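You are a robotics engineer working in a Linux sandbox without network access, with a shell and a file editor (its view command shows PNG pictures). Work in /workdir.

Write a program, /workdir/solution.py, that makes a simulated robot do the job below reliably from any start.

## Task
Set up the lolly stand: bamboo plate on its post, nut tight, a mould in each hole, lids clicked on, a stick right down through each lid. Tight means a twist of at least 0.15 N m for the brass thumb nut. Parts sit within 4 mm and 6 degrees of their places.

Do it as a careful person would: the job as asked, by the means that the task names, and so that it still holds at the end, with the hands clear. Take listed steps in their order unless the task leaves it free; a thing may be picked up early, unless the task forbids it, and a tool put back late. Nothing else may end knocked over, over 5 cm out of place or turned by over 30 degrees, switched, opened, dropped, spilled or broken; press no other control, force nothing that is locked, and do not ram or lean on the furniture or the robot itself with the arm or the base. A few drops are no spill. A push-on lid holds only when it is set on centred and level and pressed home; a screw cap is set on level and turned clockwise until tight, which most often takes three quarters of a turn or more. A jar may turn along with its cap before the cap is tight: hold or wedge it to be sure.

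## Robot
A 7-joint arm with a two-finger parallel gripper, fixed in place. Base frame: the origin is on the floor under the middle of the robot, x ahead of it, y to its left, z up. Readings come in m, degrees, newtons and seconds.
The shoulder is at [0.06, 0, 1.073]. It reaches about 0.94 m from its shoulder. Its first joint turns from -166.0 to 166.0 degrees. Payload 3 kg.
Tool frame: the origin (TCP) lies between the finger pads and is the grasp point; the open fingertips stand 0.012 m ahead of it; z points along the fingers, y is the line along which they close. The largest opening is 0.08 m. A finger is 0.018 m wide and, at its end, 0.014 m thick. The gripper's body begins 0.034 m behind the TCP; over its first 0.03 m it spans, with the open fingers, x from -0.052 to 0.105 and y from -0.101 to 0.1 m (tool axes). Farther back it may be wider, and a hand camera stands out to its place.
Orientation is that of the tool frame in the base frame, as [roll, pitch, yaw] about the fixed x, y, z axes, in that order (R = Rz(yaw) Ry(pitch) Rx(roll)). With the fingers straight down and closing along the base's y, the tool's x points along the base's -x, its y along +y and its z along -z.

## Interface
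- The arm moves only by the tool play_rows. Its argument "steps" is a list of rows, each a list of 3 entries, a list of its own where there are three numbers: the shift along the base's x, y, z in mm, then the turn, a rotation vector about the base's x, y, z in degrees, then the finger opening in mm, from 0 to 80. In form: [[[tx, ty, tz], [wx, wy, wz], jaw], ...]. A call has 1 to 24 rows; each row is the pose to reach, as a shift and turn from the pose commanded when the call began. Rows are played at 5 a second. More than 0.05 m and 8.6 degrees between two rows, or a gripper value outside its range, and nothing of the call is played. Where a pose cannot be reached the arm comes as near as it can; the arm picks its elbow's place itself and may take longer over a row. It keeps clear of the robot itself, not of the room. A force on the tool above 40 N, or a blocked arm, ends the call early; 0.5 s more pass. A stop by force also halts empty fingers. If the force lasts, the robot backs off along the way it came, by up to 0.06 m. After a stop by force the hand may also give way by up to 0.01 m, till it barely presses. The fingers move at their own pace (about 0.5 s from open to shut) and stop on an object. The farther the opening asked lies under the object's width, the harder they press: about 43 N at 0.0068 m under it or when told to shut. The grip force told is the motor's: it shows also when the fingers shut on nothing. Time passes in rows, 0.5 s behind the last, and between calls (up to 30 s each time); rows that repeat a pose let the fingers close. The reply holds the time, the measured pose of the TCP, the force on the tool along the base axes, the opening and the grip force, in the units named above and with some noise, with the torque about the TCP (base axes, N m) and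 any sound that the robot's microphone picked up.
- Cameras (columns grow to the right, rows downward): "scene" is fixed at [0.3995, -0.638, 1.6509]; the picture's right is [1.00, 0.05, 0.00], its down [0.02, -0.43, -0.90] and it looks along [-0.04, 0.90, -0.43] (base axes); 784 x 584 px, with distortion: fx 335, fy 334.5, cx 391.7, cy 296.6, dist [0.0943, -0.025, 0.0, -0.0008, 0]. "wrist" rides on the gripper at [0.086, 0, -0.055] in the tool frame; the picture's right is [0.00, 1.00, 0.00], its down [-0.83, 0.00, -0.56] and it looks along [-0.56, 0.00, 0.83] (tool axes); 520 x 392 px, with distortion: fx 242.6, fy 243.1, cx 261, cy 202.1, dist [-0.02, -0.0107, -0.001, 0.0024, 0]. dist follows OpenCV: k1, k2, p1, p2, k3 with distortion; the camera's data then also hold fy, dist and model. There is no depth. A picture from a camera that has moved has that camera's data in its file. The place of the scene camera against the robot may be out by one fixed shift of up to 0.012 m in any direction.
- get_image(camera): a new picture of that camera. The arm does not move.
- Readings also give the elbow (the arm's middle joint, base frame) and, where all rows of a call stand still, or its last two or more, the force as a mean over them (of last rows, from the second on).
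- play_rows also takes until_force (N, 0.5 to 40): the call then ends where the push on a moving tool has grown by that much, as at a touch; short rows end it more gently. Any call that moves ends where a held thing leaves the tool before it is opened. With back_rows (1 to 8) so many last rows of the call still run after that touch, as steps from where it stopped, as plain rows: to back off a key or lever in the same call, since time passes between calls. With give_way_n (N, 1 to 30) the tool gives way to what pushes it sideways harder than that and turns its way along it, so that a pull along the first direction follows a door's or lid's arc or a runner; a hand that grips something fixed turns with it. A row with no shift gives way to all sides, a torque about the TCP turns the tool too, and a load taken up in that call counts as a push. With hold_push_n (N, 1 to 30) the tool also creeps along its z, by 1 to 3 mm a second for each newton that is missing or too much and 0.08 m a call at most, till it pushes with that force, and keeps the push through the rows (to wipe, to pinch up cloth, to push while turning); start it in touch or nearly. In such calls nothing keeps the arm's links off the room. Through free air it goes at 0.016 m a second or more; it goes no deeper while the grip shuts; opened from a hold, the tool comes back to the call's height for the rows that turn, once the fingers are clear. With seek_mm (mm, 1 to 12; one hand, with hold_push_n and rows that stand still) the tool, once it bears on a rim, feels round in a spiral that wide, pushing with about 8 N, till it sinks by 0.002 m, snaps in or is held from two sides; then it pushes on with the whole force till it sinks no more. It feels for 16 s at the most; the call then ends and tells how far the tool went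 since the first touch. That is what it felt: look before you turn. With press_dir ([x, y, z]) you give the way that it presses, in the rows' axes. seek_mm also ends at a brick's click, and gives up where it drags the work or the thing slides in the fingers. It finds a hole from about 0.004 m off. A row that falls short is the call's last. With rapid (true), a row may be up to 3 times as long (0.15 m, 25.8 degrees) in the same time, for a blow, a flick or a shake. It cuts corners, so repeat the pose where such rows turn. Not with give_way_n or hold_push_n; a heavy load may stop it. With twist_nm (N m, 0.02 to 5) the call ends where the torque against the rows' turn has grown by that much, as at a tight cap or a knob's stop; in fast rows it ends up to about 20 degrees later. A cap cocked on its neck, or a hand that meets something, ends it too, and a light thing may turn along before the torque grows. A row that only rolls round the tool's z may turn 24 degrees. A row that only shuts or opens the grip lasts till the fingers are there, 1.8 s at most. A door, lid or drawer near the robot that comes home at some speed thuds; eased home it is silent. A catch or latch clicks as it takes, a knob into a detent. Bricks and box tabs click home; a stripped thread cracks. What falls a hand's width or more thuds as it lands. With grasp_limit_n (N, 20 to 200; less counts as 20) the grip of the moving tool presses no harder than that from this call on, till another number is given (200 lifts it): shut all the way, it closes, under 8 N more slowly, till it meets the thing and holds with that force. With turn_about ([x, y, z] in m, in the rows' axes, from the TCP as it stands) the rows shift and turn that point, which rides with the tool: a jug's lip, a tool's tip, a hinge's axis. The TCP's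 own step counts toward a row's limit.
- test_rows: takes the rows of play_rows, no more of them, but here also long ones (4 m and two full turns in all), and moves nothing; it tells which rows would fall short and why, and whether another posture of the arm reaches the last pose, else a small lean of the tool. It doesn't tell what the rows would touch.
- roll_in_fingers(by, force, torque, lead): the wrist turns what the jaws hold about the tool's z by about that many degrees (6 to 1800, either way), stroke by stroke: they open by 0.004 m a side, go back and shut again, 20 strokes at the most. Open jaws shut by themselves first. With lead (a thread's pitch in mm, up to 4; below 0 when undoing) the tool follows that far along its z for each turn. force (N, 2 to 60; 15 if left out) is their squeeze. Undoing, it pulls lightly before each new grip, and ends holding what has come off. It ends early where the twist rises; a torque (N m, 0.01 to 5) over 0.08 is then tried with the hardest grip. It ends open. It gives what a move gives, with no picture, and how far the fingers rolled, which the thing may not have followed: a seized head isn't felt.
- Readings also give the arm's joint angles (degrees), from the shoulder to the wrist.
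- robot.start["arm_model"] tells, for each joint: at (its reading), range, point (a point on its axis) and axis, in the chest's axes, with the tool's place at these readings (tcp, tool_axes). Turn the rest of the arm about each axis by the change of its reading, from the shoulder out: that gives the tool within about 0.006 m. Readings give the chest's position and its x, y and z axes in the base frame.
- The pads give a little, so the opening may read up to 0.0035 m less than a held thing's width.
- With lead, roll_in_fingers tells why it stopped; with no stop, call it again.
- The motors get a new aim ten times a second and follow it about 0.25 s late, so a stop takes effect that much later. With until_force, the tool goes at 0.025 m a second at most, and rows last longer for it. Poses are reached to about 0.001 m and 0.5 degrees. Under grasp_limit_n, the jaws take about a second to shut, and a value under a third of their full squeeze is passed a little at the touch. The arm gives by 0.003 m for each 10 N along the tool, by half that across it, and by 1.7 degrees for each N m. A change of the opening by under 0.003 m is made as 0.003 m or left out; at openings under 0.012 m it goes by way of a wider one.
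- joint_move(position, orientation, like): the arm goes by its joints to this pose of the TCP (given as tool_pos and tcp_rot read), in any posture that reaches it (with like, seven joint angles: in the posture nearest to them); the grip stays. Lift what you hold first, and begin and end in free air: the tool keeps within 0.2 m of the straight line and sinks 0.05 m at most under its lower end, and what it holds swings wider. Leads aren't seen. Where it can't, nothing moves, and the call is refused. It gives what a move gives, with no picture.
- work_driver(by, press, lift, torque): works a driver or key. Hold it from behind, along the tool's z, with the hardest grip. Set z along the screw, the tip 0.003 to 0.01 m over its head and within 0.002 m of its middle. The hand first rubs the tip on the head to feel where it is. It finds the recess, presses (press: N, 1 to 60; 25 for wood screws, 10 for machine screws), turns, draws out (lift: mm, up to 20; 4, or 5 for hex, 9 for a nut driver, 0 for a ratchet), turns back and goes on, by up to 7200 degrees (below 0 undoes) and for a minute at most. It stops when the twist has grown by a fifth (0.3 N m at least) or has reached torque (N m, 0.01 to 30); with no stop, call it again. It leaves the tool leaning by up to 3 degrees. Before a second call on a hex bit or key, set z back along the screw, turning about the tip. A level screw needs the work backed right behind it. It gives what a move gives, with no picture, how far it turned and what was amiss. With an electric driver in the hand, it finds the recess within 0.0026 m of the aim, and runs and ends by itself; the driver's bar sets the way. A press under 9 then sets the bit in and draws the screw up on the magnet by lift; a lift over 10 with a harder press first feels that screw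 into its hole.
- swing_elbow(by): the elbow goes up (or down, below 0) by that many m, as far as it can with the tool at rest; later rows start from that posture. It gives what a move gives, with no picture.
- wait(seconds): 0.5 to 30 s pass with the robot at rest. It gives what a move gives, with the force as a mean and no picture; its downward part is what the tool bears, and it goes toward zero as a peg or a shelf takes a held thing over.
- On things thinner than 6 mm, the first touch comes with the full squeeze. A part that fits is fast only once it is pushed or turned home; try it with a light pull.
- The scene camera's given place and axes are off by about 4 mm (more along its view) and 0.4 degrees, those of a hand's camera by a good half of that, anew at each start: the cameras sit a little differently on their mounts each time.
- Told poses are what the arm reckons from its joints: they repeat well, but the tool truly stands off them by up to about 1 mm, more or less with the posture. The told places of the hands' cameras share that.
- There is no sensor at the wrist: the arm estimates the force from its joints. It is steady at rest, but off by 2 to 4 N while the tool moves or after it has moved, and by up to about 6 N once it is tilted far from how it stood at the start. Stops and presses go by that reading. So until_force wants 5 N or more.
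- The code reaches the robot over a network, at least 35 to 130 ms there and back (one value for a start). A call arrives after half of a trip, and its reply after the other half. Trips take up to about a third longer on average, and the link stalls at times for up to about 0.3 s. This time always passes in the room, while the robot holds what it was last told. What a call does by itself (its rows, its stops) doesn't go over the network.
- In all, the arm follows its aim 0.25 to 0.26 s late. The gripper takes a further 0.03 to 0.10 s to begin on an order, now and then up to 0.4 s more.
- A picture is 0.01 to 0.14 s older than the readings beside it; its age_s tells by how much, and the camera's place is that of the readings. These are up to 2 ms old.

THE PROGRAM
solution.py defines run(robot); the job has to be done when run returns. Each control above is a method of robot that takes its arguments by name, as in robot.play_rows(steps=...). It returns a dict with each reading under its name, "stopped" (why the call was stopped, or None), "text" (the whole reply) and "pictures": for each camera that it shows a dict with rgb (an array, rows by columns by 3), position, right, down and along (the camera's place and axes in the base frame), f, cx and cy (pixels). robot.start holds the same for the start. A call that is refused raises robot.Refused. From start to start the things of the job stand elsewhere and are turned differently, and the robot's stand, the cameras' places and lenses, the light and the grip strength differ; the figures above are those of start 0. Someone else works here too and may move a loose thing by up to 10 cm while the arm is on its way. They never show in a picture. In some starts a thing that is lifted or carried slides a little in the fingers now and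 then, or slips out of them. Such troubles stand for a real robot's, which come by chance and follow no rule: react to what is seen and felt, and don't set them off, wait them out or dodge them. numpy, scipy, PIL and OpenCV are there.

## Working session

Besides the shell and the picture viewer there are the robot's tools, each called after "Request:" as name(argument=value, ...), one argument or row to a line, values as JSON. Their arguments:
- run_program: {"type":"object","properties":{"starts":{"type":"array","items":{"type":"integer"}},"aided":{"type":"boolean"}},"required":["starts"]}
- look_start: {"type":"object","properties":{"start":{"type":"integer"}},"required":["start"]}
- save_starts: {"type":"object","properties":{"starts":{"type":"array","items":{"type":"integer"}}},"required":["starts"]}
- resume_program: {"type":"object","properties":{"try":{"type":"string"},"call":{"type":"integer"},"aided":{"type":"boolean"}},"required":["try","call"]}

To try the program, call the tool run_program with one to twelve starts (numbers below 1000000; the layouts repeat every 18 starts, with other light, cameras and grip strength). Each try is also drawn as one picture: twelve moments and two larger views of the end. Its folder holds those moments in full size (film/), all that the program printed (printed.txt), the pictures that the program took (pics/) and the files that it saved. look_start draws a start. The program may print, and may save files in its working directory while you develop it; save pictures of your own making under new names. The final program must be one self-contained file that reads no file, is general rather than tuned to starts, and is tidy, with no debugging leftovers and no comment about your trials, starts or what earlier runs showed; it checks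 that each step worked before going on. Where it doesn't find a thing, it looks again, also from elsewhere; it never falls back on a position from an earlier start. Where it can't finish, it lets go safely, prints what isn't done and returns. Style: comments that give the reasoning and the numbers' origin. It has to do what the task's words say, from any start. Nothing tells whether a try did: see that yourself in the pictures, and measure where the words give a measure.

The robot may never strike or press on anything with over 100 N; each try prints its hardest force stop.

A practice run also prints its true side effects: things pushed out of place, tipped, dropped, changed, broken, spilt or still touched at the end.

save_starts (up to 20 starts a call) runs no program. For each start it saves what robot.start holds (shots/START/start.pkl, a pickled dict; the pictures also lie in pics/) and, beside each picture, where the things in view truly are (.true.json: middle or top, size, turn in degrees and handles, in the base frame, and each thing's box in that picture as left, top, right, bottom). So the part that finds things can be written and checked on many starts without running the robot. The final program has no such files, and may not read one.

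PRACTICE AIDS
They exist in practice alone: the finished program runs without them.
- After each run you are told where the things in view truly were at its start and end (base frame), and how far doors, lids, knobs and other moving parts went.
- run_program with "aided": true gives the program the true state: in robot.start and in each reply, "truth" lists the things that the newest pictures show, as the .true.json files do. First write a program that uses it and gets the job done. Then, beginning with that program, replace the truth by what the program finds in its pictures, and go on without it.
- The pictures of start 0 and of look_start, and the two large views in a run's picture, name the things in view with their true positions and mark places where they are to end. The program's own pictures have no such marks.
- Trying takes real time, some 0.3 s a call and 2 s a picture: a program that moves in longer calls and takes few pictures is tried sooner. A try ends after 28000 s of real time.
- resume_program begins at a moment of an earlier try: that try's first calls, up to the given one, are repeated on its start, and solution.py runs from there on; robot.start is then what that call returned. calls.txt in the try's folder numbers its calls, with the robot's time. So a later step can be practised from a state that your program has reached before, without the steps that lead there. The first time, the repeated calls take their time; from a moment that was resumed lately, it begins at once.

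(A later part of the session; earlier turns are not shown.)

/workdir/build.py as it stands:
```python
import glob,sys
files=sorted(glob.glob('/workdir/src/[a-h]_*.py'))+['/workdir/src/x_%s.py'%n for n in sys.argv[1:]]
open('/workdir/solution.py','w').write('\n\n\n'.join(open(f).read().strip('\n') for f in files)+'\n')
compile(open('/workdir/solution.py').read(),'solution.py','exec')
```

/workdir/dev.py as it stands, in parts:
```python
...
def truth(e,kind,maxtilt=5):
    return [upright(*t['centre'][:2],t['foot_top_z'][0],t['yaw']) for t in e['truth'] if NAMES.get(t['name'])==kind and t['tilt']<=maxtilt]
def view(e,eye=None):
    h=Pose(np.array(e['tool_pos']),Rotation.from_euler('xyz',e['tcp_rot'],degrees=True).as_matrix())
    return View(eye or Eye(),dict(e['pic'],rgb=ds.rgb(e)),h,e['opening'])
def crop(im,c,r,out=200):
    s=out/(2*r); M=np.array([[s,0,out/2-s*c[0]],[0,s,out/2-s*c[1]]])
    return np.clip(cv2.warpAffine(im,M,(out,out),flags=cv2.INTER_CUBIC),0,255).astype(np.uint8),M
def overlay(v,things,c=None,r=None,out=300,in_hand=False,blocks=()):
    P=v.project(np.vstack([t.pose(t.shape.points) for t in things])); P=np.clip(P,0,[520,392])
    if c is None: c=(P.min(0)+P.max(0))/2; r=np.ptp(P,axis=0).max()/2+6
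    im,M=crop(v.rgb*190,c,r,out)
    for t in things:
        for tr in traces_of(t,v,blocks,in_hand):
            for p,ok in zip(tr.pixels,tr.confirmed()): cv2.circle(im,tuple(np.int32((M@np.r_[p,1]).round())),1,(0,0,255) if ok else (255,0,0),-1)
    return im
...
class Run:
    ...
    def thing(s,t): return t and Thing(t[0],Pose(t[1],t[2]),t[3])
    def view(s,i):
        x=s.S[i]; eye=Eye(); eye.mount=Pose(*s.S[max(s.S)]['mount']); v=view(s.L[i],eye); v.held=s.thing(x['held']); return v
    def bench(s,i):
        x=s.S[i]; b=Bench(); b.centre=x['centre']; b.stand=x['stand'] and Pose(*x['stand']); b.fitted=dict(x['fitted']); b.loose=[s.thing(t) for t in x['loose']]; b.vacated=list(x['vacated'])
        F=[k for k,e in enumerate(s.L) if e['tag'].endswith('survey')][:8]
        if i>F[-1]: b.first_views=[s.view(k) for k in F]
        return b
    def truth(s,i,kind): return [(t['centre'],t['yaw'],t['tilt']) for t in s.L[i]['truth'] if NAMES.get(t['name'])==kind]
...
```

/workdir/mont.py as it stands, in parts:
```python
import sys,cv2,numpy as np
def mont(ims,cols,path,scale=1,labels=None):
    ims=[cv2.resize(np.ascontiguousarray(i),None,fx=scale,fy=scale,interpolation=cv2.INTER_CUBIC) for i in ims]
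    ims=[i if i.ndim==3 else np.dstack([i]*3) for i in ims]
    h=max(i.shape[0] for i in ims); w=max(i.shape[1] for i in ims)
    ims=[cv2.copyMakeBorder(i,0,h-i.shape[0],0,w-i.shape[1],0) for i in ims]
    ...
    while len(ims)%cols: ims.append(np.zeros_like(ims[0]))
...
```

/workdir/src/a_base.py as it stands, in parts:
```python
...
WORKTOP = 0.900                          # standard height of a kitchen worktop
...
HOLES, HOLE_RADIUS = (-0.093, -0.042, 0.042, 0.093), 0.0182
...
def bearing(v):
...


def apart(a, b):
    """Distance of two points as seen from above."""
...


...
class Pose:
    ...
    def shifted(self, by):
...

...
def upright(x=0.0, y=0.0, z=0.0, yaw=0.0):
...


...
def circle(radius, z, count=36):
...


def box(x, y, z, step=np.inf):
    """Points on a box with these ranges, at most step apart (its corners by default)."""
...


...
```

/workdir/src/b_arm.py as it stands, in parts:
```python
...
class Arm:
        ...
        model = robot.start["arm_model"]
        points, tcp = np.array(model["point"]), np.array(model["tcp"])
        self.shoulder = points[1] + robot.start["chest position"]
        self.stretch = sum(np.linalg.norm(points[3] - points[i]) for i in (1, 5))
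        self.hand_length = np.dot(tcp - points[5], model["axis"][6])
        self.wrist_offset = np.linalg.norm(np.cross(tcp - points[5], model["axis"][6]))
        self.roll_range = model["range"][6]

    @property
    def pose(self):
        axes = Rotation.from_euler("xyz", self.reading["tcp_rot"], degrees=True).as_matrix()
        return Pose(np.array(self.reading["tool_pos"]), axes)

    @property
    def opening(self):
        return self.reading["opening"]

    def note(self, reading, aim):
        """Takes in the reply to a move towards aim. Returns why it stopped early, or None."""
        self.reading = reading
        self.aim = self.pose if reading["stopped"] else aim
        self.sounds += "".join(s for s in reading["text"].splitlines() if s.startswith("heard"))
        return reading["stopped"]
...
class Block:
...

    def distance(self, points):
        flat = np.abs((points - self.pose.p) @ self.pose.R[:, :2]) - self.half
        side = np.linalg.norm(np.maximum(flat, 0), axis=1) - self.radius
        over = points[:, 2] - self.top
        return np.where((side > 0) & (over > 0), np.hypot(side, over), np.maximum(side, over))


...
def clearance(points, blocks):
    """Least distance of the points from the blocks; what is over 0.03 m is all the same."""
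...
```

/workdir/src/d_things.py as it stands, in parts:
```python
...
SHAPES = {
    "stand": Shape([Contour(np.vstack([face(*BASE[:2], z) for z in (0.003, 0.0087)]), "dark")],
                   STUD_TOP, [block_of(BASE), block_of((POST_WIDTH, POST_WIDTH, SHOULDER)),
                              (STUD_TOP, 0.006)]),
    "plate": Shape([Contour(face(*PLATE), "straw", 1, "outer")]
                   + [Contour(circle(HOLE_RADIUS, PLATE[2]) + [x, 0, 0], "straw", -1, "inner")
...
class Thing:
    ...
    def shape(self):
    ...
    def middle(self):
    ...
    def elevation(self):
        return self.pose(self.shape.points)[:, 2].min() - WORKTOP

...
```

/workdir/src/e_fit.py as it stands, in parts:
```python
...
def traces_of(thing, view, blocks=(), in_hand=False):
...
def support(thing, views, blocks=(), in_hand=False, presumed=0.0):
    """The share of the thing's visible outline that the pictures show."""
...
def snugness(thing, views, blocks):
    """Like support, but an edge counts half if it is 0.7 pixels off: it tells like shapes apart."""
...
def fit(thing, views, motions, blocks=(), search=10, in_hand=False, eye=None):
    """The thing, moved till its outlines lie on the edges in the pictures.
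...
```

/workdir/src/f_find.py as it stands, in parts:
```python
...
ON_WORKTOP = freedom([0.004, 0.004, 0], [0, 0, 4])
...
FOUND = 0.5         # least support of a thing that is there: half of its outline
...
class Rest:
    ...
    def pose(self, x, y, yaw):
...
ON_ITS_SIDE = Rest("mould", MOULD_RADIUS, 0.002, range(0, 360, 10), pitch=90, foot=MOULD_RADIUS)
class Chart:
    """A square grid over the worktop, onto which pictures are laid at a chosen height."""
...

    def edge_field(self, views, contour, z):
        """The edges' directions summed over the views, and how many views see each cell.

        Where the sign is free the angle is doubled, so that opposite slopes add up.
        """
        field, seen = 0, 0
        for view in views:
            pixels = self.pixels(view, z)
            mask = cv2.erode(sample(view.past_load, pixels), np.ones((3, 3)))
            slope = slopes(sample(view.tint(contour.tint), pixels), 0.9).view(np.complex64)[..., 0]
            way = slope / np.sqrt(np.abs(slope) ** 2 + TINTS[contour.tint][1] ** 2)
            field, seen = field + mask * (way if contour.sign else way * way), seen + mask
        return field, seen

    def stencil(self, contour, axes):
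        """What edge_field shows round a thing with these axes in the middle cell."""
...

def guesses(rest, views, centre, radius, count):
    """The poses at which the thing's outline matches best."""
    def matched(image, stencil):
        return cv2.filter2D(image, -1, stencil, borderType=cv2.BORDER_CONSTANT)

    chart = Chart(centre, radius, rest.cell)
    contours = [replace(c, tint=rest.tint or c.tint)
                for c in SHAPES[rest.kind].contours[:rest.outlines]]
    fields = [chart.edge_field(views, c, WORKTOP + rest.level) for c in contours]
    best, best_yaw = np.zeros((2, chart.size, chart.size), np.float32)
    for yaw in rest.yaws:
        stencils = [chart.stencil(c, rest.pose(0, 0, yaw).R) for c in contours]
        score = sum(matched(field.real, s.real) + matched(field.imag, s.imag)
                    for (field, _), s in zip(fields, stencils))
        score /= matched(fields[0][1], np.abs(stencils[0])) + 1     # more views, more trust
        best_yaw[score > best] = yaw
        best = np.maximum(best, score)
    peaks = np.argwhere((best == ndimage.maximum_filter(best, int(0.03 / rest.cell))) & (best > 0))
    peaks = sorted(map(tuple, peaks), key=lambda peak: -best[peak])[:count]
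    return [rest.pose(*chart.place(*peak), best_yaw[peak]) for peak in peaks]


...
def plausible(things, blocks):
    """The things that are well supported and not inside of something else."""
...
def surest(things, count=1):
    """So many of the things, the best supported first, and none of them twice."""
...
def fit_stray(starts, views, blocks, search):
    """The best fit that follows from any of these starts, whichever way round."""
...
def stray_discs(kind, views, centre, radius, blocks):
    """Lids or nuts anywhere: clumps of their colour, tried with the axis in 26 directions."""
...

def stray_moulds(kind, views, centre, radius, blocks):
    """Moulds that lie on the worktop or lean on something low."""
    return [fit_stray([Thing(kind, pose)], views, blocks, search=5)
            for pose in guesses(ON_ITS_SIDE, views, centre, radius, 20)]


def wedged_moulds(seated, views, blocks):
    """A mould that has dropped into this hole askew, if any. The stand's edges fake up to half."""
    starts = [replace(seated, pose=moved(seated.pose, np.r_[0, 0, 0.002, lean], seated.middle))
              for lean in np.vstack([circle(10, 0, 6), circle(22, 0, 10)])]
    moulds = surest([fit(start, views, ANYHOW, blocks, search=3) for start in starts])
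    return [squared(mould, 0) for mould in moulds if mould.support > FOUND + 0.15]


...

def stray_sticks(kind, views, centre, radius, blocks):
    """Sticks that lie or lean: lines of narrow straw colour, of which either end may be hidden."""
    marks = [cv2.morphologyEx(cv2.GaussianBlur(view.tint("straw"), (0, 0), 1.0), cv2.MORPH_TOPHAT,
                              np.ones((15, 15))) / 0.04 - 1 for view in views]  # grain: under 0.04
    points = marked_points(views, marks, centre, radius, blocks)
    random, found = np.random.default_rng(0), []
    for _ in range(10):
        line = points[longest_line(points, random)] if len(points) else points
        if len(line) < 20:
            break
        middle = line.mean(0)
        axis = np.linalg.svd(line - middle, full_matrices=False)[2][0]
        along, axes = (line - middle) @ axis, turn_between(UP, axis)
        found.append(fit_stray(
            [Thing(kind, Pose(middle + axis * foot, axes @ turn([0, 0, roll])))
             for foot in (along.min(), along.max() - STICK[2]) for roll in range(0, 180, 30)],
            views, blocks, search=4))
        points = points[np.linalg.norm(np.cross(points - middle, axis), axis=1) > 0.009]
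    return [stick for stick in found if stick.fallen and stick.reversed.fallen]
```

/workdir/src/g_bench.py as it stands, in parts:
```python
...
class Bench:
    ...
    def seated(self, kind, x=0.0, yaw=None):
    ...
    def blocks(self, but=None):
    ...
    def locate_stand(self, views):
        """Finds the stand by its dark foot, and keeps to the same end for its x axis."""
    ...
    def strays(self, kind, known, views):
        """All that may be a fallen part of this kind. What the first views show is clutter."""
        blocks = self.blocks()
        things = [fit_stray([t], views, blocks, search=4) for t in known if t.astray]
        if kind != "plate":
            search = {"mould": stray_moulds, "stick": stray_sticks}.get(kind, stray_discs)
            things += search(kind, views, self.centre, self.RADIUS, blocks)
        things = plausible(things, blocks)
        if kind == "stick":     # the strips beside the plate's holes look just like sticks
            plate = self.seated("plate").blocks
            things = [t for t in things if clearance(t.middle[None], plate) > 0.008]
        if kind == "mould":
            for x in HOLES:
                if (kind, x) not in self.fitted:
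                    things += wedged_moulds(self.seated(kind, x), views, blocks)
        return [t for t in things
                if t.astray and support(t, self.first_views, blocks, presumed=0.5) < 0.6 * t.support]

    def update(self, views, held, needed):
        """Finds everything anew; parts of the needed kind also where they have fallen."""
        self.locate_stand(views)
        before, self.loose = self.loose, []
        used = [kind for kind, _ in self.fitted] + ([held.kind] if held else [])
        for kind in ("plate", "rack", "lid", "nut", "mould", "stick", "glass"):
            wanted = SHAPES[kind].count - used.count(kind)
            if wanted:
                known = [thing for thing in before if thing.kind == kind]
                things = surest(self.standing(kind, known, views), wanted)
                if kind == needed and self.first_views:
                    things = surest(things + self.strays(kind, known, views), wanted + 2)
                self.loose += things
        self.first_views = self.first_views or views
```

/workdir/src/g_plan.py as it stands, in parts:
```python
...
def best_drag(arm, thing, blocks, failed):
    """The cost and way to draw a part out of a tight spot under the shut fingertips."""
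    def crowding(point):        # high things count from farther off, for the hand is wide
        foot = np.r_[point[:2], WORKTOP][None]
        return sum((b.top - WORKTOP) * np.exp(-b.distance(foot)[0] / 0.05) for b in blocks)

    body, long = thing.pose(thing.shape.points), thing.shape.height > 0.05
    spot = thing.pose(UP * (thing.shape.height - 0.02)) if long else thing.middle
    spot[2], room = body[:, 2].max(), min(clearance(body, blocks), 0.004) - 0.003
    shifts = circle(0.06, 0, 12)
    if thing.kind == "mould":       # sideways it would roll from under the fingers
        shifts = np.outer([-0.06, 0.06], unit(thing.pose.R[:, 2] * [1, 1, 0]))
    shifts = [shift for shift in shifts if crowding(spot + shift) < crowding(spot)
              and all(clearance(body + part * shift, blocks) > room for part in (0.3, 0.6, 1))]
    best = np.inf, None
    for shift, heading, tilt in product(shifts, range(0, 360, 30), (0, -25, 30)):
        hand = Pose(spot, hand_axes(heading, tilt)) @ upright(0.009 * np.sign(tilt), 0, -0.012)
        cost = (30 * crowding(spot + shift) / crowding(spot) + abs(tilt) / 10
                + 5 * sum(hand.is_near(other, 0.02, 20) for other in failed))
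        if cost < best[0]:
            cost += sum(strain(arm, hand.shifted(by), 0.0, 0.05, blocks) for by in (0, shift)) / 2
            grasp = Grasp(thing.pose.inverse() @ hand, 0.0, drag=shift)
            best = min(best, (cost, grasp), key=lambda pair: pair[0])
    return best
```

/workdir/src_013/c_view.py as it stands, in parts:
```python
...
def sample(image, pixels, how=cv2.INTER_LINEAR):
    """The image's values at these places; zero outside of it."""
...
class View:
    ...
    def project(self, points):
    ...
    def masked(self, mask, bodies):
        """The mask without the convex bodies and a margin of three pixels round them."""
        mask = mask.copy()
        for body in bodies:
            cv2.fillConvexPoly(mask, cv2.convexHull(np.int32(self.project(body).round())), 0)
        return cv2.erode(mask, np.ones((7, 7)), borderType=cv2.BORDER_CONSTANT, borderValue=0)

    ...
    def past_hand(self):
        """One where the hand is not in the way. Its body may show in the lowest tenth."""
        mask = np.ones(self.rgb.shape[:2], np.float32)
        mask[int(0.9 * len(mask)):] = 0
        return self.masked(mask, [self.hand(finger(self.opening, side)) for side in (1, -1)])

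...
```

```bash
cd /workdir && cat t23.py; OMP_NUM_THREADS=1 python t23.py 2>&1 | tail -20; cat > t26.py <<'E'
from dev import *
ims=[]
for d,i0 in [('014_8',109)]:
    R=Run(d)
    for i in list(range(i0,i0+8))+[105,106,107,108]:
        T=[t for t in R.truth(i,'mould') if 60<t[2]<120]
        if not T: continue
        v=R.view(i); c=v.project(np.array(T[0][0])[None])[0]
        if 10<c[0]<510 and 10<c[1]<370:
            ims.append(crop(v.rgb*190,c,70,300)[0]); print(d,i,T)
n=len(ims); ims+= [ims[0]*0]*((-n)%4)
cv2.imwrite('v/m.png',np.vstack([np.hstack(ims[k:k+4]) for k in range(0,len(ims),4)])[...,::-1])
E
python t26.py
```

```text
from dev import *
from scipy.optimize import minimize
cv2.setNumThreads(1)
D=[]
for d in ['014_0','014_4','014_7','014_8','013_1','013_2','013_3','013_5','013_6','013_10','013_15','013_17']:
    R=Run(d); I=[i for i,e in enumerate(R.L) if 'pick>two_looks' in e['tag']][::2]
    for i in I:
        V=[R.view(i),R.view(i+1)]; T=[t for t in R.truth(i+1,'nut') if apart(t[0],V[1].hand.p)<.02]
        if T:
            t=Thing('nut',upright(*T[0][0][:2],WORKTOP)); D.append((d,i,V,t.reversed if T[0][2]>90 else t,R.view(i+2) if R.L[i+2]['tag'].endswith('pick') else None))
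def model(rc,zc,rk,zk,rt,mark):
    c=[Contour(lathed((rk,zc),(rk,zk),(rt,.015)),'brass'),Contour(lathed((rc,0),(rc,zc)),'brass'),Contour(circle(.0033,0),'dark',1,'bottom'),Contour(circle(.0033,.015),'dark',1,'top')]
    if mark: c.append(Contour(circle(rc,0),'dark',0,'bottom'))
    SHAPES['nut']=Shape(c,.015,[(.015,.0135)])

def snug(t,V):
    w=[]
    for v in V:
        for tr in traces_of(t,v):
            px,wt=tr.edges(2.5); off=((px-tr.pixels)*tr.normals).sum(1); w+=list(wt/(1+(off/.7)**2))
    return sum(w)/(len(w)+10)
SV=[]
for d,i in [('014_0',6),('014_0',27),('014_4',26),('014_7',32),('014_8',28),('013_17',9),('013_5',6),('013_2',6)]:
    R=Run(d); V=[R.view(k) for k in range(i,i+8)]; T=[t for k in range(i,i+8) for t in R.truth(k,'nut')]
    t=Thing('nut',upright(*T[-1][0][:2],WORKTOP)); SV.append((d,i,V,t.reversed if T[-1][2]>90 else t,None))
for m in [(.011,.004,.0131,.014,.012,0),(.011,.004,.0129,.0135,.0115,0),(.0105,.005,.0131,.0135,.0115,0),(.011,.005,.0133,.0135,.0118,0)]:
    model(*m); o=[]
    for d,i,V,t,H in [x for x in D if x[4]]+SV:
        a,b=fit(t,V,ON_WORKTOP,(),5),fit(t.reversed,V,ON_WORKTOP,(),5)
        c,e=fit(t,V,ANYHOW,(),5),fit(t.reversed,V,ANYHOW,(),5)
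        o.append('%s%.2f%+.2f(%+.2f)'%('U'*int(t.fallen),snug(a,V),snug(a,V)-snug(b,V),snug(c,V)-snug(e,V)))
    print(m,' '.join(o).replace('0.','.'))
(0.011, 0.004, 0.0131, 0.014, 0.012, 0) .66+.23(+.06) U.62+.04(-.00) .65+.18(+.06) .61+.16(+.08) .56+.14(+.11) .64+.20(+.02) .64+.20(+.03) .55+.11(+.04) .67+.19(+.08) .72+.22(+.13) .64+.17(+.01) .71+.22(+.06) .62+.17(+.07) U.68+.08(+.01) .72+.19(+.14) .67+.16(+.08) .06-.02(-.01) .50+.05(+.06) .68+.12(+.11) .66+.16(+.07)
(0.011, 0.004, 0.0129, 0.0135, 0.0115, 0) .59+.11(+.11) U.66+.05(+.09) .53+.06(+.08) .51+.07(+.07) .45+.06(+.09) .49+.05(+.07) .52+.07(+.06) .53+.09(+.03) .55+.08(+.09) .60+.10(+.09) .54+.07(+.07) .63+.10(+.10) .64+.17(+.08) U.75+.11(+.03) .70+.14(+.11) .65+.10(+.06) .06-.02(-.01) .53+.05(+.05) .71+.13(+.11) .66+.13(+.04)
(0.0105, 0.005, 0.0131, 0.0135, 0.0115, 0) .64+.23(+.12) U.61+.06(+.15) .59+.19(+.07) .56+.18(+.07) .51+.16(+.11) .57+.18(+.08) .59+.19(+.11) .57+.18(+.04) .60+.18(+.11) .63+.17(+.12) .61+.19(+.08) .69+.23(+.10) .67+.22(+.09) U.73+.13(+.03) .73+.21(+.14) .66+.15(+.08) .07-.01(-.01) .52+.07(+.07) .70+.16(+.09) .69+.18(+.08)
(0.011, 0.005, 0.0133, 0.0135, 0.0118, 0) .68+.24(+.12) U.65+.06(+.07) .65+.19(+.09) .62+.19(+.11) .56+.17(+.14) .64+.21(+.07) .66+.22(+.08) .58+.12(+.04) .66+.18(+.10) .75+.27(+.17) .67+.20(+.05) .73+.24(+.11) .61+.19(+.08) U.68+.10(+.02) .72+.19(+.15) .67+.17(+.09) .08-.01(-.01) .51+.05(+.05) .67+.12(+.12) .65+.17(+.08)
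014_8 109 [([0.65, 0.423, 0.917], -60.0, 90)]
014_8 110 [([0.65, 0.423, 0.917], -60.0, 90)]
014_8 114 [([0.65, 0.423, 0.917], -60.0, 90)]
014_8 115 [([0.65, 0.423, 0.917], -60.0, 90)]
014_8 116 [([0.65, 0.423, 0.917], -60.0, 90)]
014_8 105 [([0.65, 0.423, 0.917], -60.0, 90)]
014_8 106 [([0.65, 0.423, 0.917], -60.0, 90)]
014_8 107 [([0.65, 0.423, 0.917], -60.0, 90)]
014_8 108 [([0.65, 0.423, 0.917], -60.0, 90)]
```

View /workdir/v/m.png

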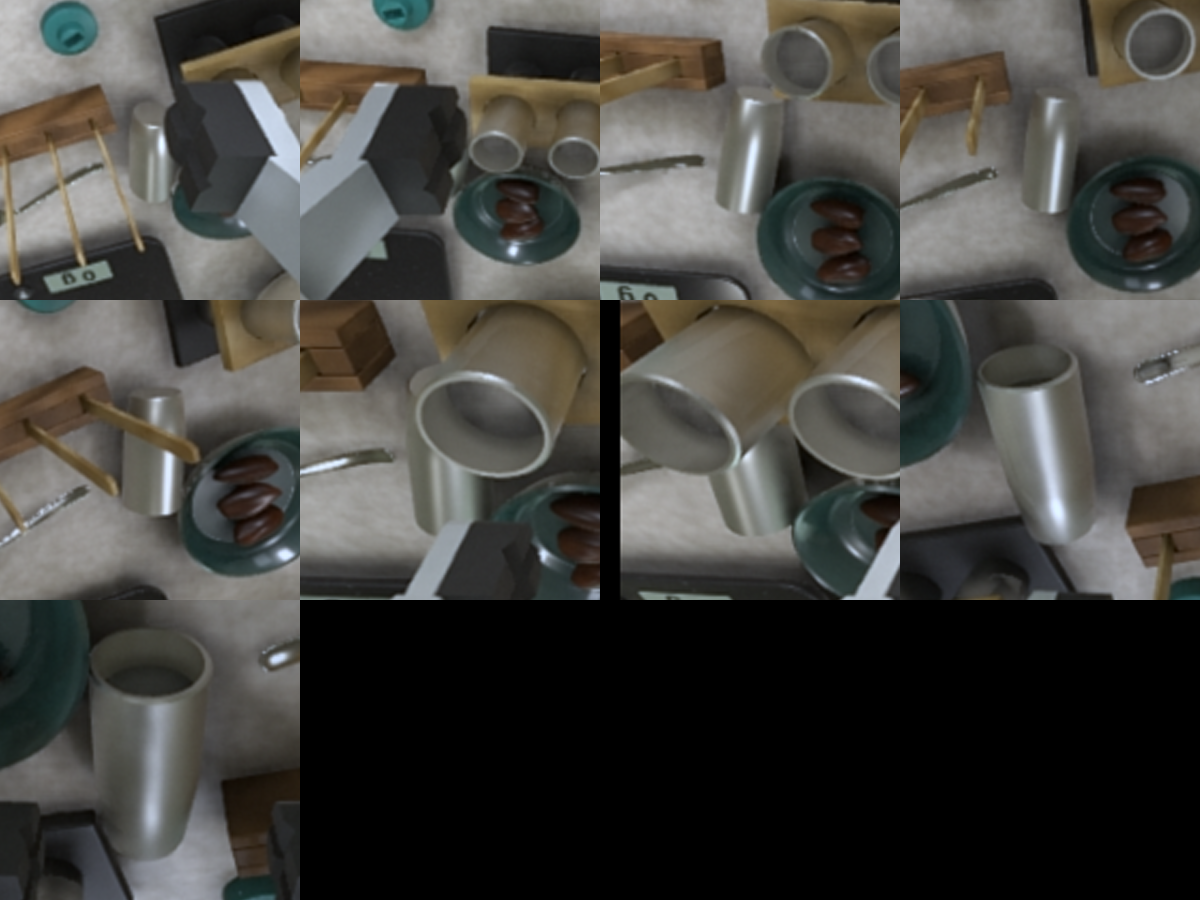

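```bash
cd /workdir && cat > t28.py <<'E'
from dev import *
R=Run('014_8'); ims=[]
for i0 in (109,97,65):
    V=[R.view(i) for i in range(i0,i0+8)]; b=R.bench(i0); b.locate_stand(V); b.loose=[t for t in b.loose if t.kind in('rack','lid')]; B=b.blocks()
    c=np.array([0.65, 0.423, 0.917])
    G=guesses(ON_ITS_SIDE,V,b.centre,b.RADIUS,20)
    for k,g in enumerate(G):
        t=Thing('mould',g)
        if np.linalg.norm(t.middle-c)<.05:
            f=fit_stray([t],V,B,5); print(i0,k,1000*(t.middle-c),bearing(g.R[:,2]),'->',1000*(f.middle-c),'%.0f %.0f %.2f %.2f'%(bearing(f.pose.R[:,2]),f.pose.lean,f.support,snugness(f,V,B)))
    best=[]
    for yaw in range(0,360,20):
        p=ON_ITS_SIDE.pose(0,0,yaw); t=Thing('mould',p); t=Thing('mould',p.shifted(c-t.middle)); best.append(fit(t,V,ON_WORKTOP,B,3))
    f=surest(best)[0]; print(' truth',1000*(f.middle-c),bearing(f.pose.R[:,2]),f.support,snugness(f,V,B))
    if i0==109: ims=[overlay(v,[f],blocks=B) for v in V[5:]+V[:1]]
cv2.imwrite('v/m.png',np.hstack(ims)[...,::-1])
E
python t28.py
```

```text
 truth [-0.61  0.46  0.  ] 29.249998629980574 0.6653225806451613 0.4536409956000536
 truth [0.37 0.72 0.  ] 28.369226546337384 0.6947040498442367 0.4025846833123518
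 truth [-0.41  0.8   0.  ] 29.158993195460372 0.6963562753036437 0.4727236518215233
```

View /workdir/v/m.png

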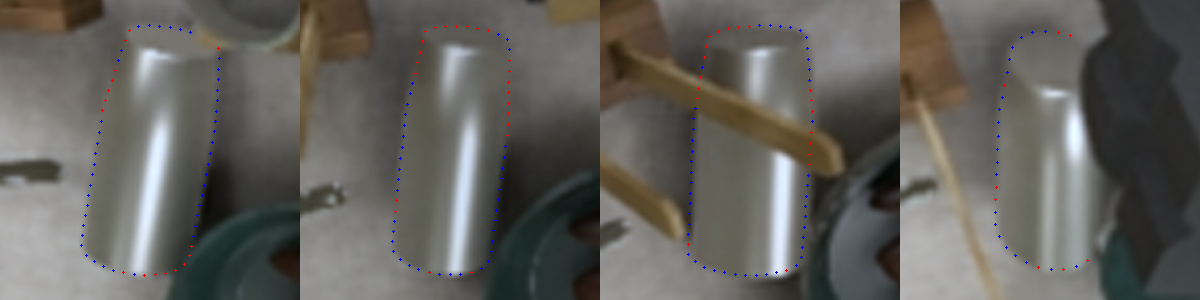

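```bash
cd /workdir && python - <<'E'
s=open('src/f_find.py').read()
s=s.replace('''    def edge_field(self, views, contour, z):
        """The edges' directions summed over the views, and how many views see each cell.
''','''    def edge_field(self, views, contour, z, blocks):
        """The edges' directions summed over the views, and how many see each cell past the blocks.
''')
s=s.replace('''            mask = cv2.erode(sample(view.past_load, pixels), np.ones((3, 3)))''','''            mask = view.masked(view.past_load, [block.corners for block in blocks])
            mask = cv2.erode(sample(mask, pixels), np.ones((3, 3)))''')
s=s.replace("def guesses(rest, views, centre, radius, count):","def guesses(rest, views, centre, radius, count, blocks=()):")
s=s.replace("chart.edge_field(views, c, WORKTOP + rest.level)","chart.edge_field(views, c, WORKTOP + rest.level, blocks)")
open('src/f_find.py','w').write(s)
s=open('src/b_arm.py').read()
s=s.replace('''    def distance(self, points):
        flat =''','''    @property
    def corners(self):
        x, y = np.add(self.half, self.radius)
        return self.pose(box((-x, x), (-y, y), (0, self.top - self.pose.p[2])))

    def distance(self, points):
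        flat =''')
open('src/b_arm.py','w').write(s)
s=open('src/c_view.py').read()
s=s.replace('''        mask = mask.copy()
        for body in bodies:
            cv2.fillConvexPoly(mask, cv2.convexHull(np.int32(self.project(body).round())), 0)
        return cv2.erode(mask, np.ones((7, 7)), borderType=cv2.BORDER_CONSTANT, borderValue=0)''','''        free = np.ones_like(mask)
        for body in bodies:
            cv2.fillConvexPoly(free, cv2.convexHull(np.int32(self.project(body).round())), 0)
        return mask * cv2.erode(free, np.ones((7, 7)))''')
s=s.replace('''        mask = np.ones(self.rgb.shape[:2], np.float32)
        mask[int(0.9 * len(mask)):] = 0
''','''        mask = np.zeros(self.rgb.shape[:2], np.float32)
        mask[3:int(0.89 * len(mask)), 3:-3] = 1
''')
open('src/c_view.py','w').write(s)
E
cat > t29.py <<'E'
from dev import *
cv2.setNumThreads(1)
for d in sys.argv[1:]:
    R=Run(d); S=[i for i,e in enumerate(R.L) if e['tag'].endswith('survey')]; o=[]
    for j in range(8,len(S),8):
        I=S[j:j+8]
        if len(I)<8: continue
        T={tuple(np.round(y[0],2)):y[0] for i in I for y in R.truth(i,'mould') if 70<y[2]<110 and y[0][2]<.95}
        if not T: continue
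        V=[R.view(i) for i in I]; b=R.bench(I[0]); b.locate_stand(V); b.loose=[t for t in b.loose if t.kind in('rack','lid')]; B=b.blocks()
        G=[guesses(ON_ITS_SIDE,V,b.centre,b.RADIUS,80,bl) for bl in ((),B)]
        for c in T.values():
            o.append('/'.join(str(next((k for k,g in enumerate(g) if np.linalg.norm(Thing('mould',g).middle-c)<.012),'-')) for g in G))
    print(d,' '.join(o),flush=True)
E
(OMP_NUM_THREADS=1 timeout 560 python t29.py 014_0 014_4 014_7 > o0.txt 2>&1 ) & OMP_NUM_THREADS=1 timeout 560 python t29.py 014_8 $(grep -l 'slipped\|left the' runs/013*/out.txt | xargs -n1 dirname) > o1.txt 2>&1; wait; cat o0.txt o1.txt
```

```text
014_0 13/7 2/1 10/4 10/8 2/2 6/5 3/3 7/4 5/2 -/- 2/2 8/6 2/2 3/1 10/6 -/- 2/2 8/8 3/3 2/1 5/2 14/9 2/2 10/6 3/3 2/0 10/5
014_4 44/20 21/13 1/1 10/8
014_7 13/7 3/3 5/3 6/3 5/2 2/2 5/4 6/3 1/1 8/7 6/4 3/3 9/3
014_8 -/- -/- -/- -/- -/- -/- -/- -/- -/- -/- -/- -/- -/8
runs/013_start10 
runs/013_start15 2/2 0/0
runs/013_start3 4/4 6/3 0/0 5/5 5/3
runs/013_start5 
```

```bash
cd /workdir && cat > t28.py <<'E'
from dev import *
R=Run('014_8'); ims=[]
for i0 in (109,97):
    V=[R.view(i) for i in range(i0,i0+8)]; b=R.bench(i0); b.locate_stand(V); b.loose=[t for t in b.loose if t.kind in('rack','lid')]; B=b.blocks()
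    c=np.array([0.65, 0.423, 0.917]); rest=ON_ITS_SIDE; print(b.centre)
    chart=Chart(b.centre,b.RADIUS,rest.cell); con=SHAPES['mould'].contours[0]
    field,seen=chart.edge_field(V,con,WORKTOP+rest.level,B)
    m=lambda i,s: cv2.filter2D(i,-1,s,borderType=cv2.BORDER_CONSTANT)
    S=[]
    for yaw in rest.yaws:
        s=chart.stencil(con,rest.pose(0,0,yaw).R); S.append((m(field.real,s.real)+m(field.imag,s.imag))/(m(seen,np.abs(s))+1))
    S=np.array(S); foot=c-.039*np.array([np.cos(.51),np.sin(.51),0]); col,row=np.int32(((foot[:2]-chart.corner)/chart.cell).round())
    print(S[3,row-2:row+3,col-2:col+3].max(), S[:,row-7:row+8,col-7:col+8].max(), S.max())
    for im in (np.abs(field)/(seen+1),S.max(0)*2.5,seen/8):
        im=cv2.cvtColor(np.uint8(np.clip(im,0,1)*255),cv2.COLOR_GRAY2BGR); cv2.circle(im,(int(col),int(row)),3,(0,0,255)); ims.append(im[::-1][60:420,60:440])
cv2.imwrite('v/m.png',np.vstack([np.hstack(ims[:3]),np.hstack(ims[3:])]))
E
python t28.py
```

```text
[0.43 0.44 0.9 ]
0.21639854 0.24351938 0.39038187
[0.43 0.44 0.9 ]
0.27099794 0.30254364 0.4353114
```

View /workdir/v/m.png

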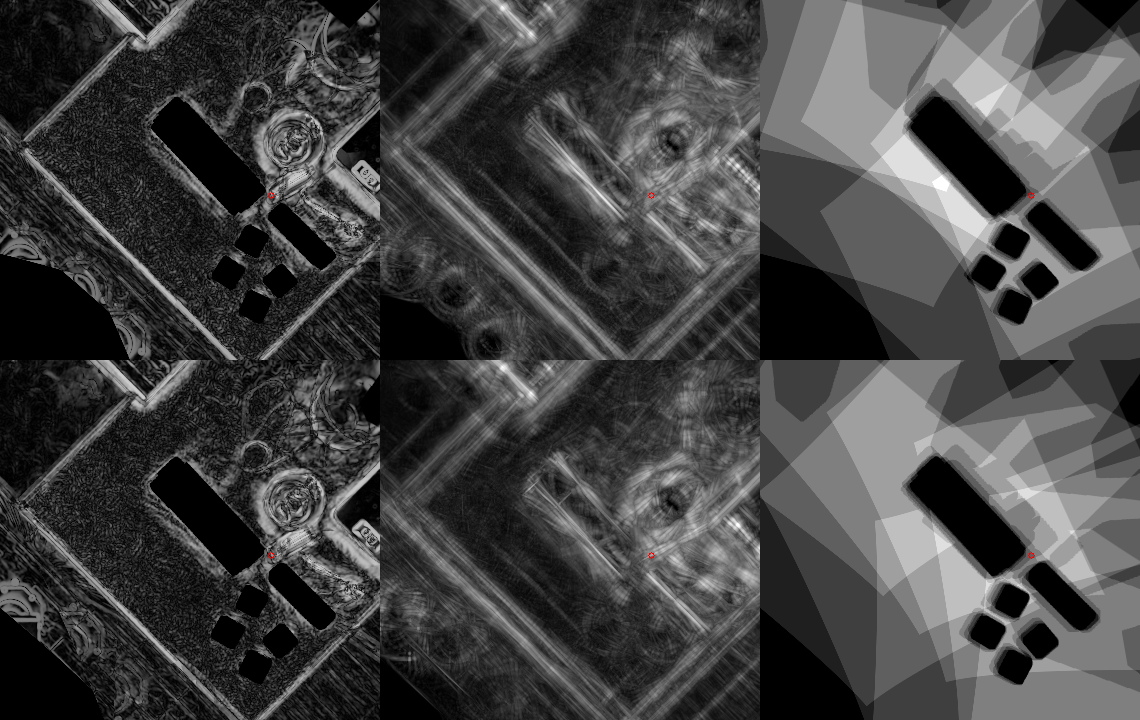

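```bash
cd /workdir && python - <<'E'
s=open('src/f_find.py').read()
s=s.replace('''def guesses(rest, views, centre, radius, count, blocks=()):
    """The poses at which the thing's outline matches best."""''','''def guesses(rest, views, centre, radius, count, blocks=(), before=()):
    """The poses at which the outline matches best, among edges that were not there before."""''')
s=s.replace('''    fields = [chart.edge_field(views, c, WORKTOP + rest.level, blocks) for c in contours]
''','''    fields = [chart.edge_field(views, c, WORKTOP + rest.level, blocks) for c in contours]
    for contour, (field, seen) in zip(contours, fields) if before else ():
        old, old_seen = chart.edge_field(before, contour, WORKTOP + rest.level, ())
        share = (old * field.conj()).real * seen / (old_seen * np.abs(field) ** 2 + 0.01)
        field *= 1 - np.clip(share, 0, 1)
''')
open('src/f_find.py','w').write(s)
E
sed -i 's/G=\[guesses.*/G=[guesses(ON_ITS_SIDE,V,b.centre,b.RADIUS,80,B,b.first_views)]/' t29.py
(OMP_NUM_THREADS=1 timeout 560 python t29.py 014_0 014_4 014_7 > o0.txt 2>&1 ) & OMP_NUM_THREADS=1 timeout 560 python t29.py 014_8 013_15 013_3 > o1.txt 2>&1; wait; cat o0.txt o1.txt
```

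```text
014_0 2 2 0 3 2 2 1 3 0 4 2 2 1 2 0 3 2 2 1 3 0 5 2 2 1 2 1
014_4 0 0 0 0
014_7 0 1 0 0 1 0 0 1 0 0 - 0 0
014_8 4 1 0 1 1 - 1 0 0 1 3 - 1
013_15 0 0
013_3 0 1 0 0 0
```

```bash
cd /workdir && python - <<'E'
s=open('src/f_find.py').read()
a=s.index('def stray_moulds('); b=s.index('def wedged_moulds(')
s=s[:a]+'''def stray_moulds(views, before, centre, radius, blocks):
    """Moulds that lie on the worktop or lean on something low. Their ends are ill seen."""
    return [fit_stray([Thing("mould", pose @ upright(z=z)) for z in (0, -0.015, 0.015)],
                      views, blocks, search=5)
            for pose in guesses(ON_ITS_SIDE, views, centre, radius, 12, blocks, before)]


'''+s[b:]
s=s.replace("def stray_sticks(kind, views, centre, radius, blocks):","def stray_sticks(views, centre, radius, blocks):")
s=s.replace("[Thing(kind, Pose(middle + axis * foot","[Thing(\"stick\", Pose(middle + axis * foot")
open('src/f_find.py','w').write(s)
s=open('src/g_bench.py').read()
a=s.index('        if kind != "plate":\n            search'); b=s.index('    def update(')
s=s[:a]+'''        area = self.centre, self.RADIUS, blocks
        if kind in ("nut", "lid"):
            things += stray_discs(kind, views, *area)
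        elif kind == "mould":
            things += stray_moulds(views, self.first_views, *area)
        elif kind == "stick":       # the strips beside the plate's holes look just like sticks
            things += [stick for stick in stray_sticks(views, *area)
                       if clearance(stick.middle[None], self.seated("plate").blocks) > 0.008]
        things = plausible(things, blocks)
        for x in HOLES:
            if kind == "mould" and (kind, x) not in self.fitted:
                things += wedged_moulds(self.seated(kind, x), views, blocks)
        return [t for t in things if t.astray
                and support(t, self.first_views, blocks, presumed=0.5) < 0.6 * t.support]

'''+s[b:]
open('src/g_bench.py','w').write(s)
E
sed -i 's/len(S),8):/len(S),8*int(os.environ.get("STEP",1))):/' t25.py
(FROM=2 STEP=2 OMP_NUM_THREADS=1 timeout 560 python t25.py 014_7 014_0 > o0.txt 2>&1) & FROM=2 OMP_NUM_THREADS=1 timeout 560 python t25.py 014_8 > o1.txt 2>&1; wait; cat o0.txt o1.txt; python build.py log drop
```

```text
014_7 55 nut 13+5s rllllnmmmmssssgg  -> nut0 direct
014_7 101 mould 18+19s rllllmmmssssggg mouF21@10 0.88 e2 t21|mouF90@0 0.73 e6 t90 -> mou21 MOVE
014_7 126 mould 29+24s rllllmmmssssgggg mouF20@10 0.86 e2 t20|mouF90@0 0.83 e2 t90 -> mou20 MOVE
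014_7 154 mould 17+15s rllllmmmmssssg mouF90@0 0.84 e2 t90|mouF17@10 0.83 e2 t18|mouF11@10 0.83 e1 t11|mouF90@0 0.51 e444 t90 -> mou11 MOVE
014_7 189 mould 21+9s rllllmmssssgggg mouF12@9 0.85 e1 t13|mouF90@0 0.82 e2 t90 -> mou12 MOVE
014_7 222 mould 19+9s rlllmmmssssgggg mouF27@10 0.91 e2 t28|mouF90@0 0.83 e2 t90|mouF90@0 0.61 e77 -> mou27 MOVE
014_7 251 lid 38+2s rlllssssggg lidF99@0 0.91 e1 t99 -> lid99 MOVE
014_0 48 mould 17+1s rllllmmmmssssgggg mouF90@0 0.66 e0 t90 -> mou0 direct
014_0 89 mould 19+3s rllllmmssssggg mouF90@0 0.80 e1 t90|mouF90@0 0.65 e1 t90 -> mou90 MOVE
014_0 109 mould 19+3s rllllmmssssgggg mouF90@0 0.71 e1 t90|mouF90@0 0.67 e1 t90 -> mou90 MOVE
014_0 129 mould 16+2s rllllmmssssgggg mouF90@0 0.76 e0 t90|mouF90@0 0.74 e1 t90 -> mou90 MOVE
014_0 152 mould 19+3s rllllmmssssggg mouF90@0 0.79 e1 t90|mouF90@0 0.60 e1 t90 -> mou90 MOVE
014_0 193 stick 18+1s rllsssssgggg stiF90@0 0.95 e0 t90|sti 0.00 e37 t1 -> sti90 direct
014_0 224 stick 20+2s rllsssssgggg stiF90@0 0.94 e0 t90|stiF82@18 0.92 e1 t99|sti 0.25 e34 t1|sti 0.00 e34 t1 -> sti90 direct
014_8 44 mould 19+4s rllllmmmmmmssssggg mouF90@0 0.70 e1 t90|mouF90@0 0.69 e285|mouF90@0 0.56 e440 -> mou90 MOVE
014_8 65 mould 29+3s rllllmmssssgggg mouF90@14 0.52 e19 t90 -> mou0 direct
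014_8 77 mould 24+5s rllllmmssssggg mouF83@-2 0.54 e25 t90 -> mou0 direct
014_8 97 mould 23+4s rllllmmmssssggg mouF90@0 0.71 e1 t90|mouF90@0 0.67 e451|mouF100@-0 0.55 e433 -> mou90 DRAG
014_8 109 mould 23+2s rllllmssssgggg mouF90@0 0.68 e1 t90 -> mou90 MOVE
014_8 119 mould 22+0s rllllssssgggg  -> NONE
014_8 133 mould 15+2s rllllmmssssggg mouF90@0 0.71 e1 t90|mouF90@0 0.67 e451 -> mou90 MOVE
014_8 143 mould 20+5s rllllmmssssgggg mouF90@0 0.68 e1 t90|mouF83@-1 0.54 e26 t90 -> mou90 MOVE
014_8 155 mould 15+0s rllllssssgggg  -> NONE
014_8 170 mould 16+3s rlllmmmmssssggg mouF90@0 0.69 e1 t90|mouF90@0 0.67 e451|mouF90@0 0.56 e503 t90|mouF99@0 0.53 e433 -> mou90 MOVE
014_8 182 mould 20+1s rlllmssssgggg mouF84@-3 0.61 e2 t90 -> mou84 MOVE
014_8 205 lid 41+3s rlllssssgggg lidF180@0 0.96 e1 t180 -> lid180 MOVE
014_8 232 stick 17+0s rlsssggg sti 0.01 e38 t1 -> sti1 direct
```

```bash
cd /workdir && cat > t28.py <<'E'
from dev import *
ims=[]
for d,i0 in [('014_8',44),('014_8',97),('014_8',119),('014_8',155),('014_8',65),('014_7',222)]:
    R=Run(d)
    V=[R.view(i) for i in range(i0,i0+8)]; b=R.bench(i0); b.locate_stand(V); b.loose=[t for t in b.loose if t.kind in('rack','lid')]; B=b.blocks()
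    for t in stray_moulds(V,b.first_views,b.centre,b.RADIUS,B):
        if t.support>.5 or np.linalg.norm(t.middle-[.65,.423,.917])<.03: print(d,i0,t.middle,'%.0f %.2f old %.2f snug %.2f'%(t.pose.lean,t.support,support(t,b.first_views,B,presumed=.5),snugness(t,V,B)),bool(plausible([t],B)),[sum(len(x.points) for x in traces_of(t,v,B)) for v in V],'%.2f'%apart(t.middle,b.centre))
E
python t28.py
```

```text
014_8 44 [0.11 0.26 0.92] 90 0.69 old 0.18 snug 0.60 True [0, 0, 38, 0, 0, 0, 0, 0] 0.37
014_8 44 [0.65 0.42 0.92] 90 0.70 old 0.17 snug 0.44 True [40, 32, 22, 0, 45, 55, 61, 72] 0.22
014_8 44 [0.65 0.42 0.92] 90 0.70 old 0.17 snug 0.44 True [40, 32, 22, 0, 45, 55, 61, 72] 0.22
014_8 44 [0.89 0.86 0.92] 90 0.56 old 0.29 snug 0.38 True [0, 0, 0, 0, 0, 0, 17, 0] 0.62
014_8 44 [0.89 0.86 0.92] 90 0.56 old 0.29 snug 0.38 True [0, 0, 0, 0, 0, 0, 17, 0] 0.62
014_8 97 [0.65 0.42 0.92] 90 0.71 old 0.19 snug 0.43 True [40, 29, 11, 0, 43, 56, 61, 72] 0.22
014_8 97 [0.11 0.26 0.92] 90 0.67 old 0.19 snug 0.59 True [0, 0, 38, 0, 0, 0, 0, 0] 0.37
014_8 97 [0.89 0.86 0.92] 90 0.54 old 0.35 snug 0.36 True [0, 0, 0, 0, 0, 0, 18, 0] 0.62
014_8 97 [0.11 0.3  0.92] 100 0.55 old 0.10 snug 0.37 True [0, 0, 68, 0, 0, 0, 0, 0] 0.35
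014_8 119 [0.65 0.41 0.93] 94 0.43 old 0.18 snug 0.21 False [45, 52, 0, 0, 12, 71, 62, 58] 0.21
014_8 119 [0.26 0.14 0.92] 90 0.60 old 0.50 snug 0.48 True [45, 0, 0, 0, 0, 0, 0, 0] 0.34
014_8 119 [0.65 0.42 0.92] 90 0.46 old 0.17 snug 0.24 False [43, 52, 0, 0, 19, 69, 60, 54] 0.22
014_8 119 [0.09 0.22 0.92] 85 0.62 old 0.50 snug 0.41 True [0, 32, 0, 0, 0, 0, 0, 0] 0.40
014_8 119 [0.23 0.17 0.92] 83 0.52 old 0.50 snug 0.37 True [48, 0, 0, 0, 0, 0, 0, 0] 0.34
014_8 119 [0.26 0.14 0.92] 90 0.60 old 0.50 snug 0.48 True [45, 0, 0, 0, 0, 0, 0, 0] 0.34
014_8 119 [0.24 0.14 0.92] 90 0.63 old 0.50 snug 0.50 True [33, 0, 0, 0, 0, 0, 0, 0] 0.35
014_8 155 [0.65 0.42 0.92] 90 0.50 old 0.15 snug 0.24 False [45, 52, 0, 0, 22, 69, 59, 54] 0.22
014_8 155 [0.26 0.14 0.92] 90 0.62 old 0.50 snug 0.49 True [45, 0, 0, 0, 0, 0, 0, 0] 0.34
014_8 155 [0.65 0.42 0.92] 90 0.49 old 0.15 snug 0.24 False [45, 52, 0, 0, 22, 69, 59, 54] 0.22
014_8 155 [0.26 0.14 0.92] 90 0.64 old 0.50 snug 0.49 True [45, 0, 0, 0, 0, 0, 0, 0] 0.34
014_8 155 [0.24 0.14 0.92] 90 0.61 old 0.50 snug 0.51 True [34, 0, 0, 0, 0, 0, 0, 0] 0.35
014_8 155 [0.09 0.22 0.92] 84 0.59 old 0.50 snug 0.43 True [2, 39, 0, 0, 0, 0, 0, 0] 0.40
014_8 155 [0.1  0.22 0.92] 90 0.57 old 0.50 snug 0.44 True [1, 37, 3, 0, 0, 0, 0, 0] 0.40
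014_8 65 [0.65 0.41 0.93] 90 0.52 old 0.15 snug 0.29 True [32, 0, 0, 0, 19, 65, 63, 67] 0.21
014_8 65 [0.65 0.42 0.92] 96 0.48 old 0.15 snug 0.23 False [29, 0, 0, 0, 27, 63, 59, 59] 0.22
014_8 65 [0.65 0.41 0.93] 91 0.43 old 0.11 snug 0.24 False [46, 0, 0, 0, 18, 88, 82, 90] 0.21
014_7 222 [0.2  0.75 0.92] 90 0.64 old 0.25 snug 0.30 True [0, 17, 39, 83, 76, 63, 28, 0] 0.23
014_7 222 [0.21 0.74 0.92] 90 0.64 old 0.28 snug 0.28 True [0, 18, 18, 60, 58, 63, 29, 0] 0.23
014_7 222 [0.36 0.51 0.92] 90 0.59 old 0.35 snug 0.23 True [32, 32, 36, 0, 46, 39, 31, 33] 0.06
014_7 222 [0.36 0.51 0.92] 90 0.61 old 0.34 snug 0.23 True [31, 33, 37, 0, 46, 40, 31, 33] 0.06
014_7 222 [0.38 0.51 0.92] 90 0.60 old 0.20 snug 0.35 False [42, 39, 51, 0, 29, 27, 24, 26] 0.08
014_7 222 [0.37 0.57 0.92] 90 0.81 old 0.79 snug 0.61 False [0, 0, 0, 0, 0, 0, 25, 24] 0.07
```

```bash
cd /workdir && python - <<'E'
s=open('src/f_find.py').read()
a=s.index('    return [fit_stray([Thing("mould", pose @'); b=s.index('def wedged_moulds(')
s=s[:a]+'''    moulds = [fit_stray([Thing("mould", pose @ upright(z=z)) for z in (0, -0.015, 0.015)],
                        views, blocks, search=5)
              for pose in guesses(ON_ITS_SIDE, views, centre, radius, 12, blocks, before)]
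    return [mould for mould in moulds if clearance(mould.body, blocks) > -0.005]


'''+s[b:]
open('src/f_find.py','w').write(s)
s=open('src/d_things.py').read()
s=s.replace('''    @property
    def fallen(self):''','''    @property
    def body(self):
        return self.pose(self.shape.points)

    @property
    def fallen(self):''')
s=s.replace("return self.pose(self.shape.points)[:, 2].min() - WORKTOP","return self.body[:, 2].min() - WORKTOP")
open('src/d_things.py','w').write(s)
s=open('src/g_plan.py').read()
s=s.replace("body, long = thing.pose(thing.shape.points), thing","body, long = thing.body, thing")
open('src/g_plan.py','w').write(s)
s=open('src/g_bench.py').read()
s=s.replace('''        return [t for t in things if t.astray
                and support''','''        return [t for t in things if t.astray
                and sum(support(t, [view], blocks) > FOUND / 2 for view in views) > 1
                and support''')
s=s.replace('"""All that may be a fallen part of this kind. What the first views show is clutter."""','"""All that may be a fallen part of this kind: in two views, but not in the first ones."""')
open('src/g_bench.py','w').write(s)
E
python build.py log drop; FROM=2 STEP=9 OMP_NUM_THREADS=1 python t25.py 014_8
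```

```text
014_8 44 mould 20+3s rllllmmmmssssggg mouF90@0 0.70 e1 t90 -> mou90 MOVE
014_8 170 mould 18+1s rlllmssssggg mouF90@0 0.69 e1 t90 -> mou90 MOVE
```

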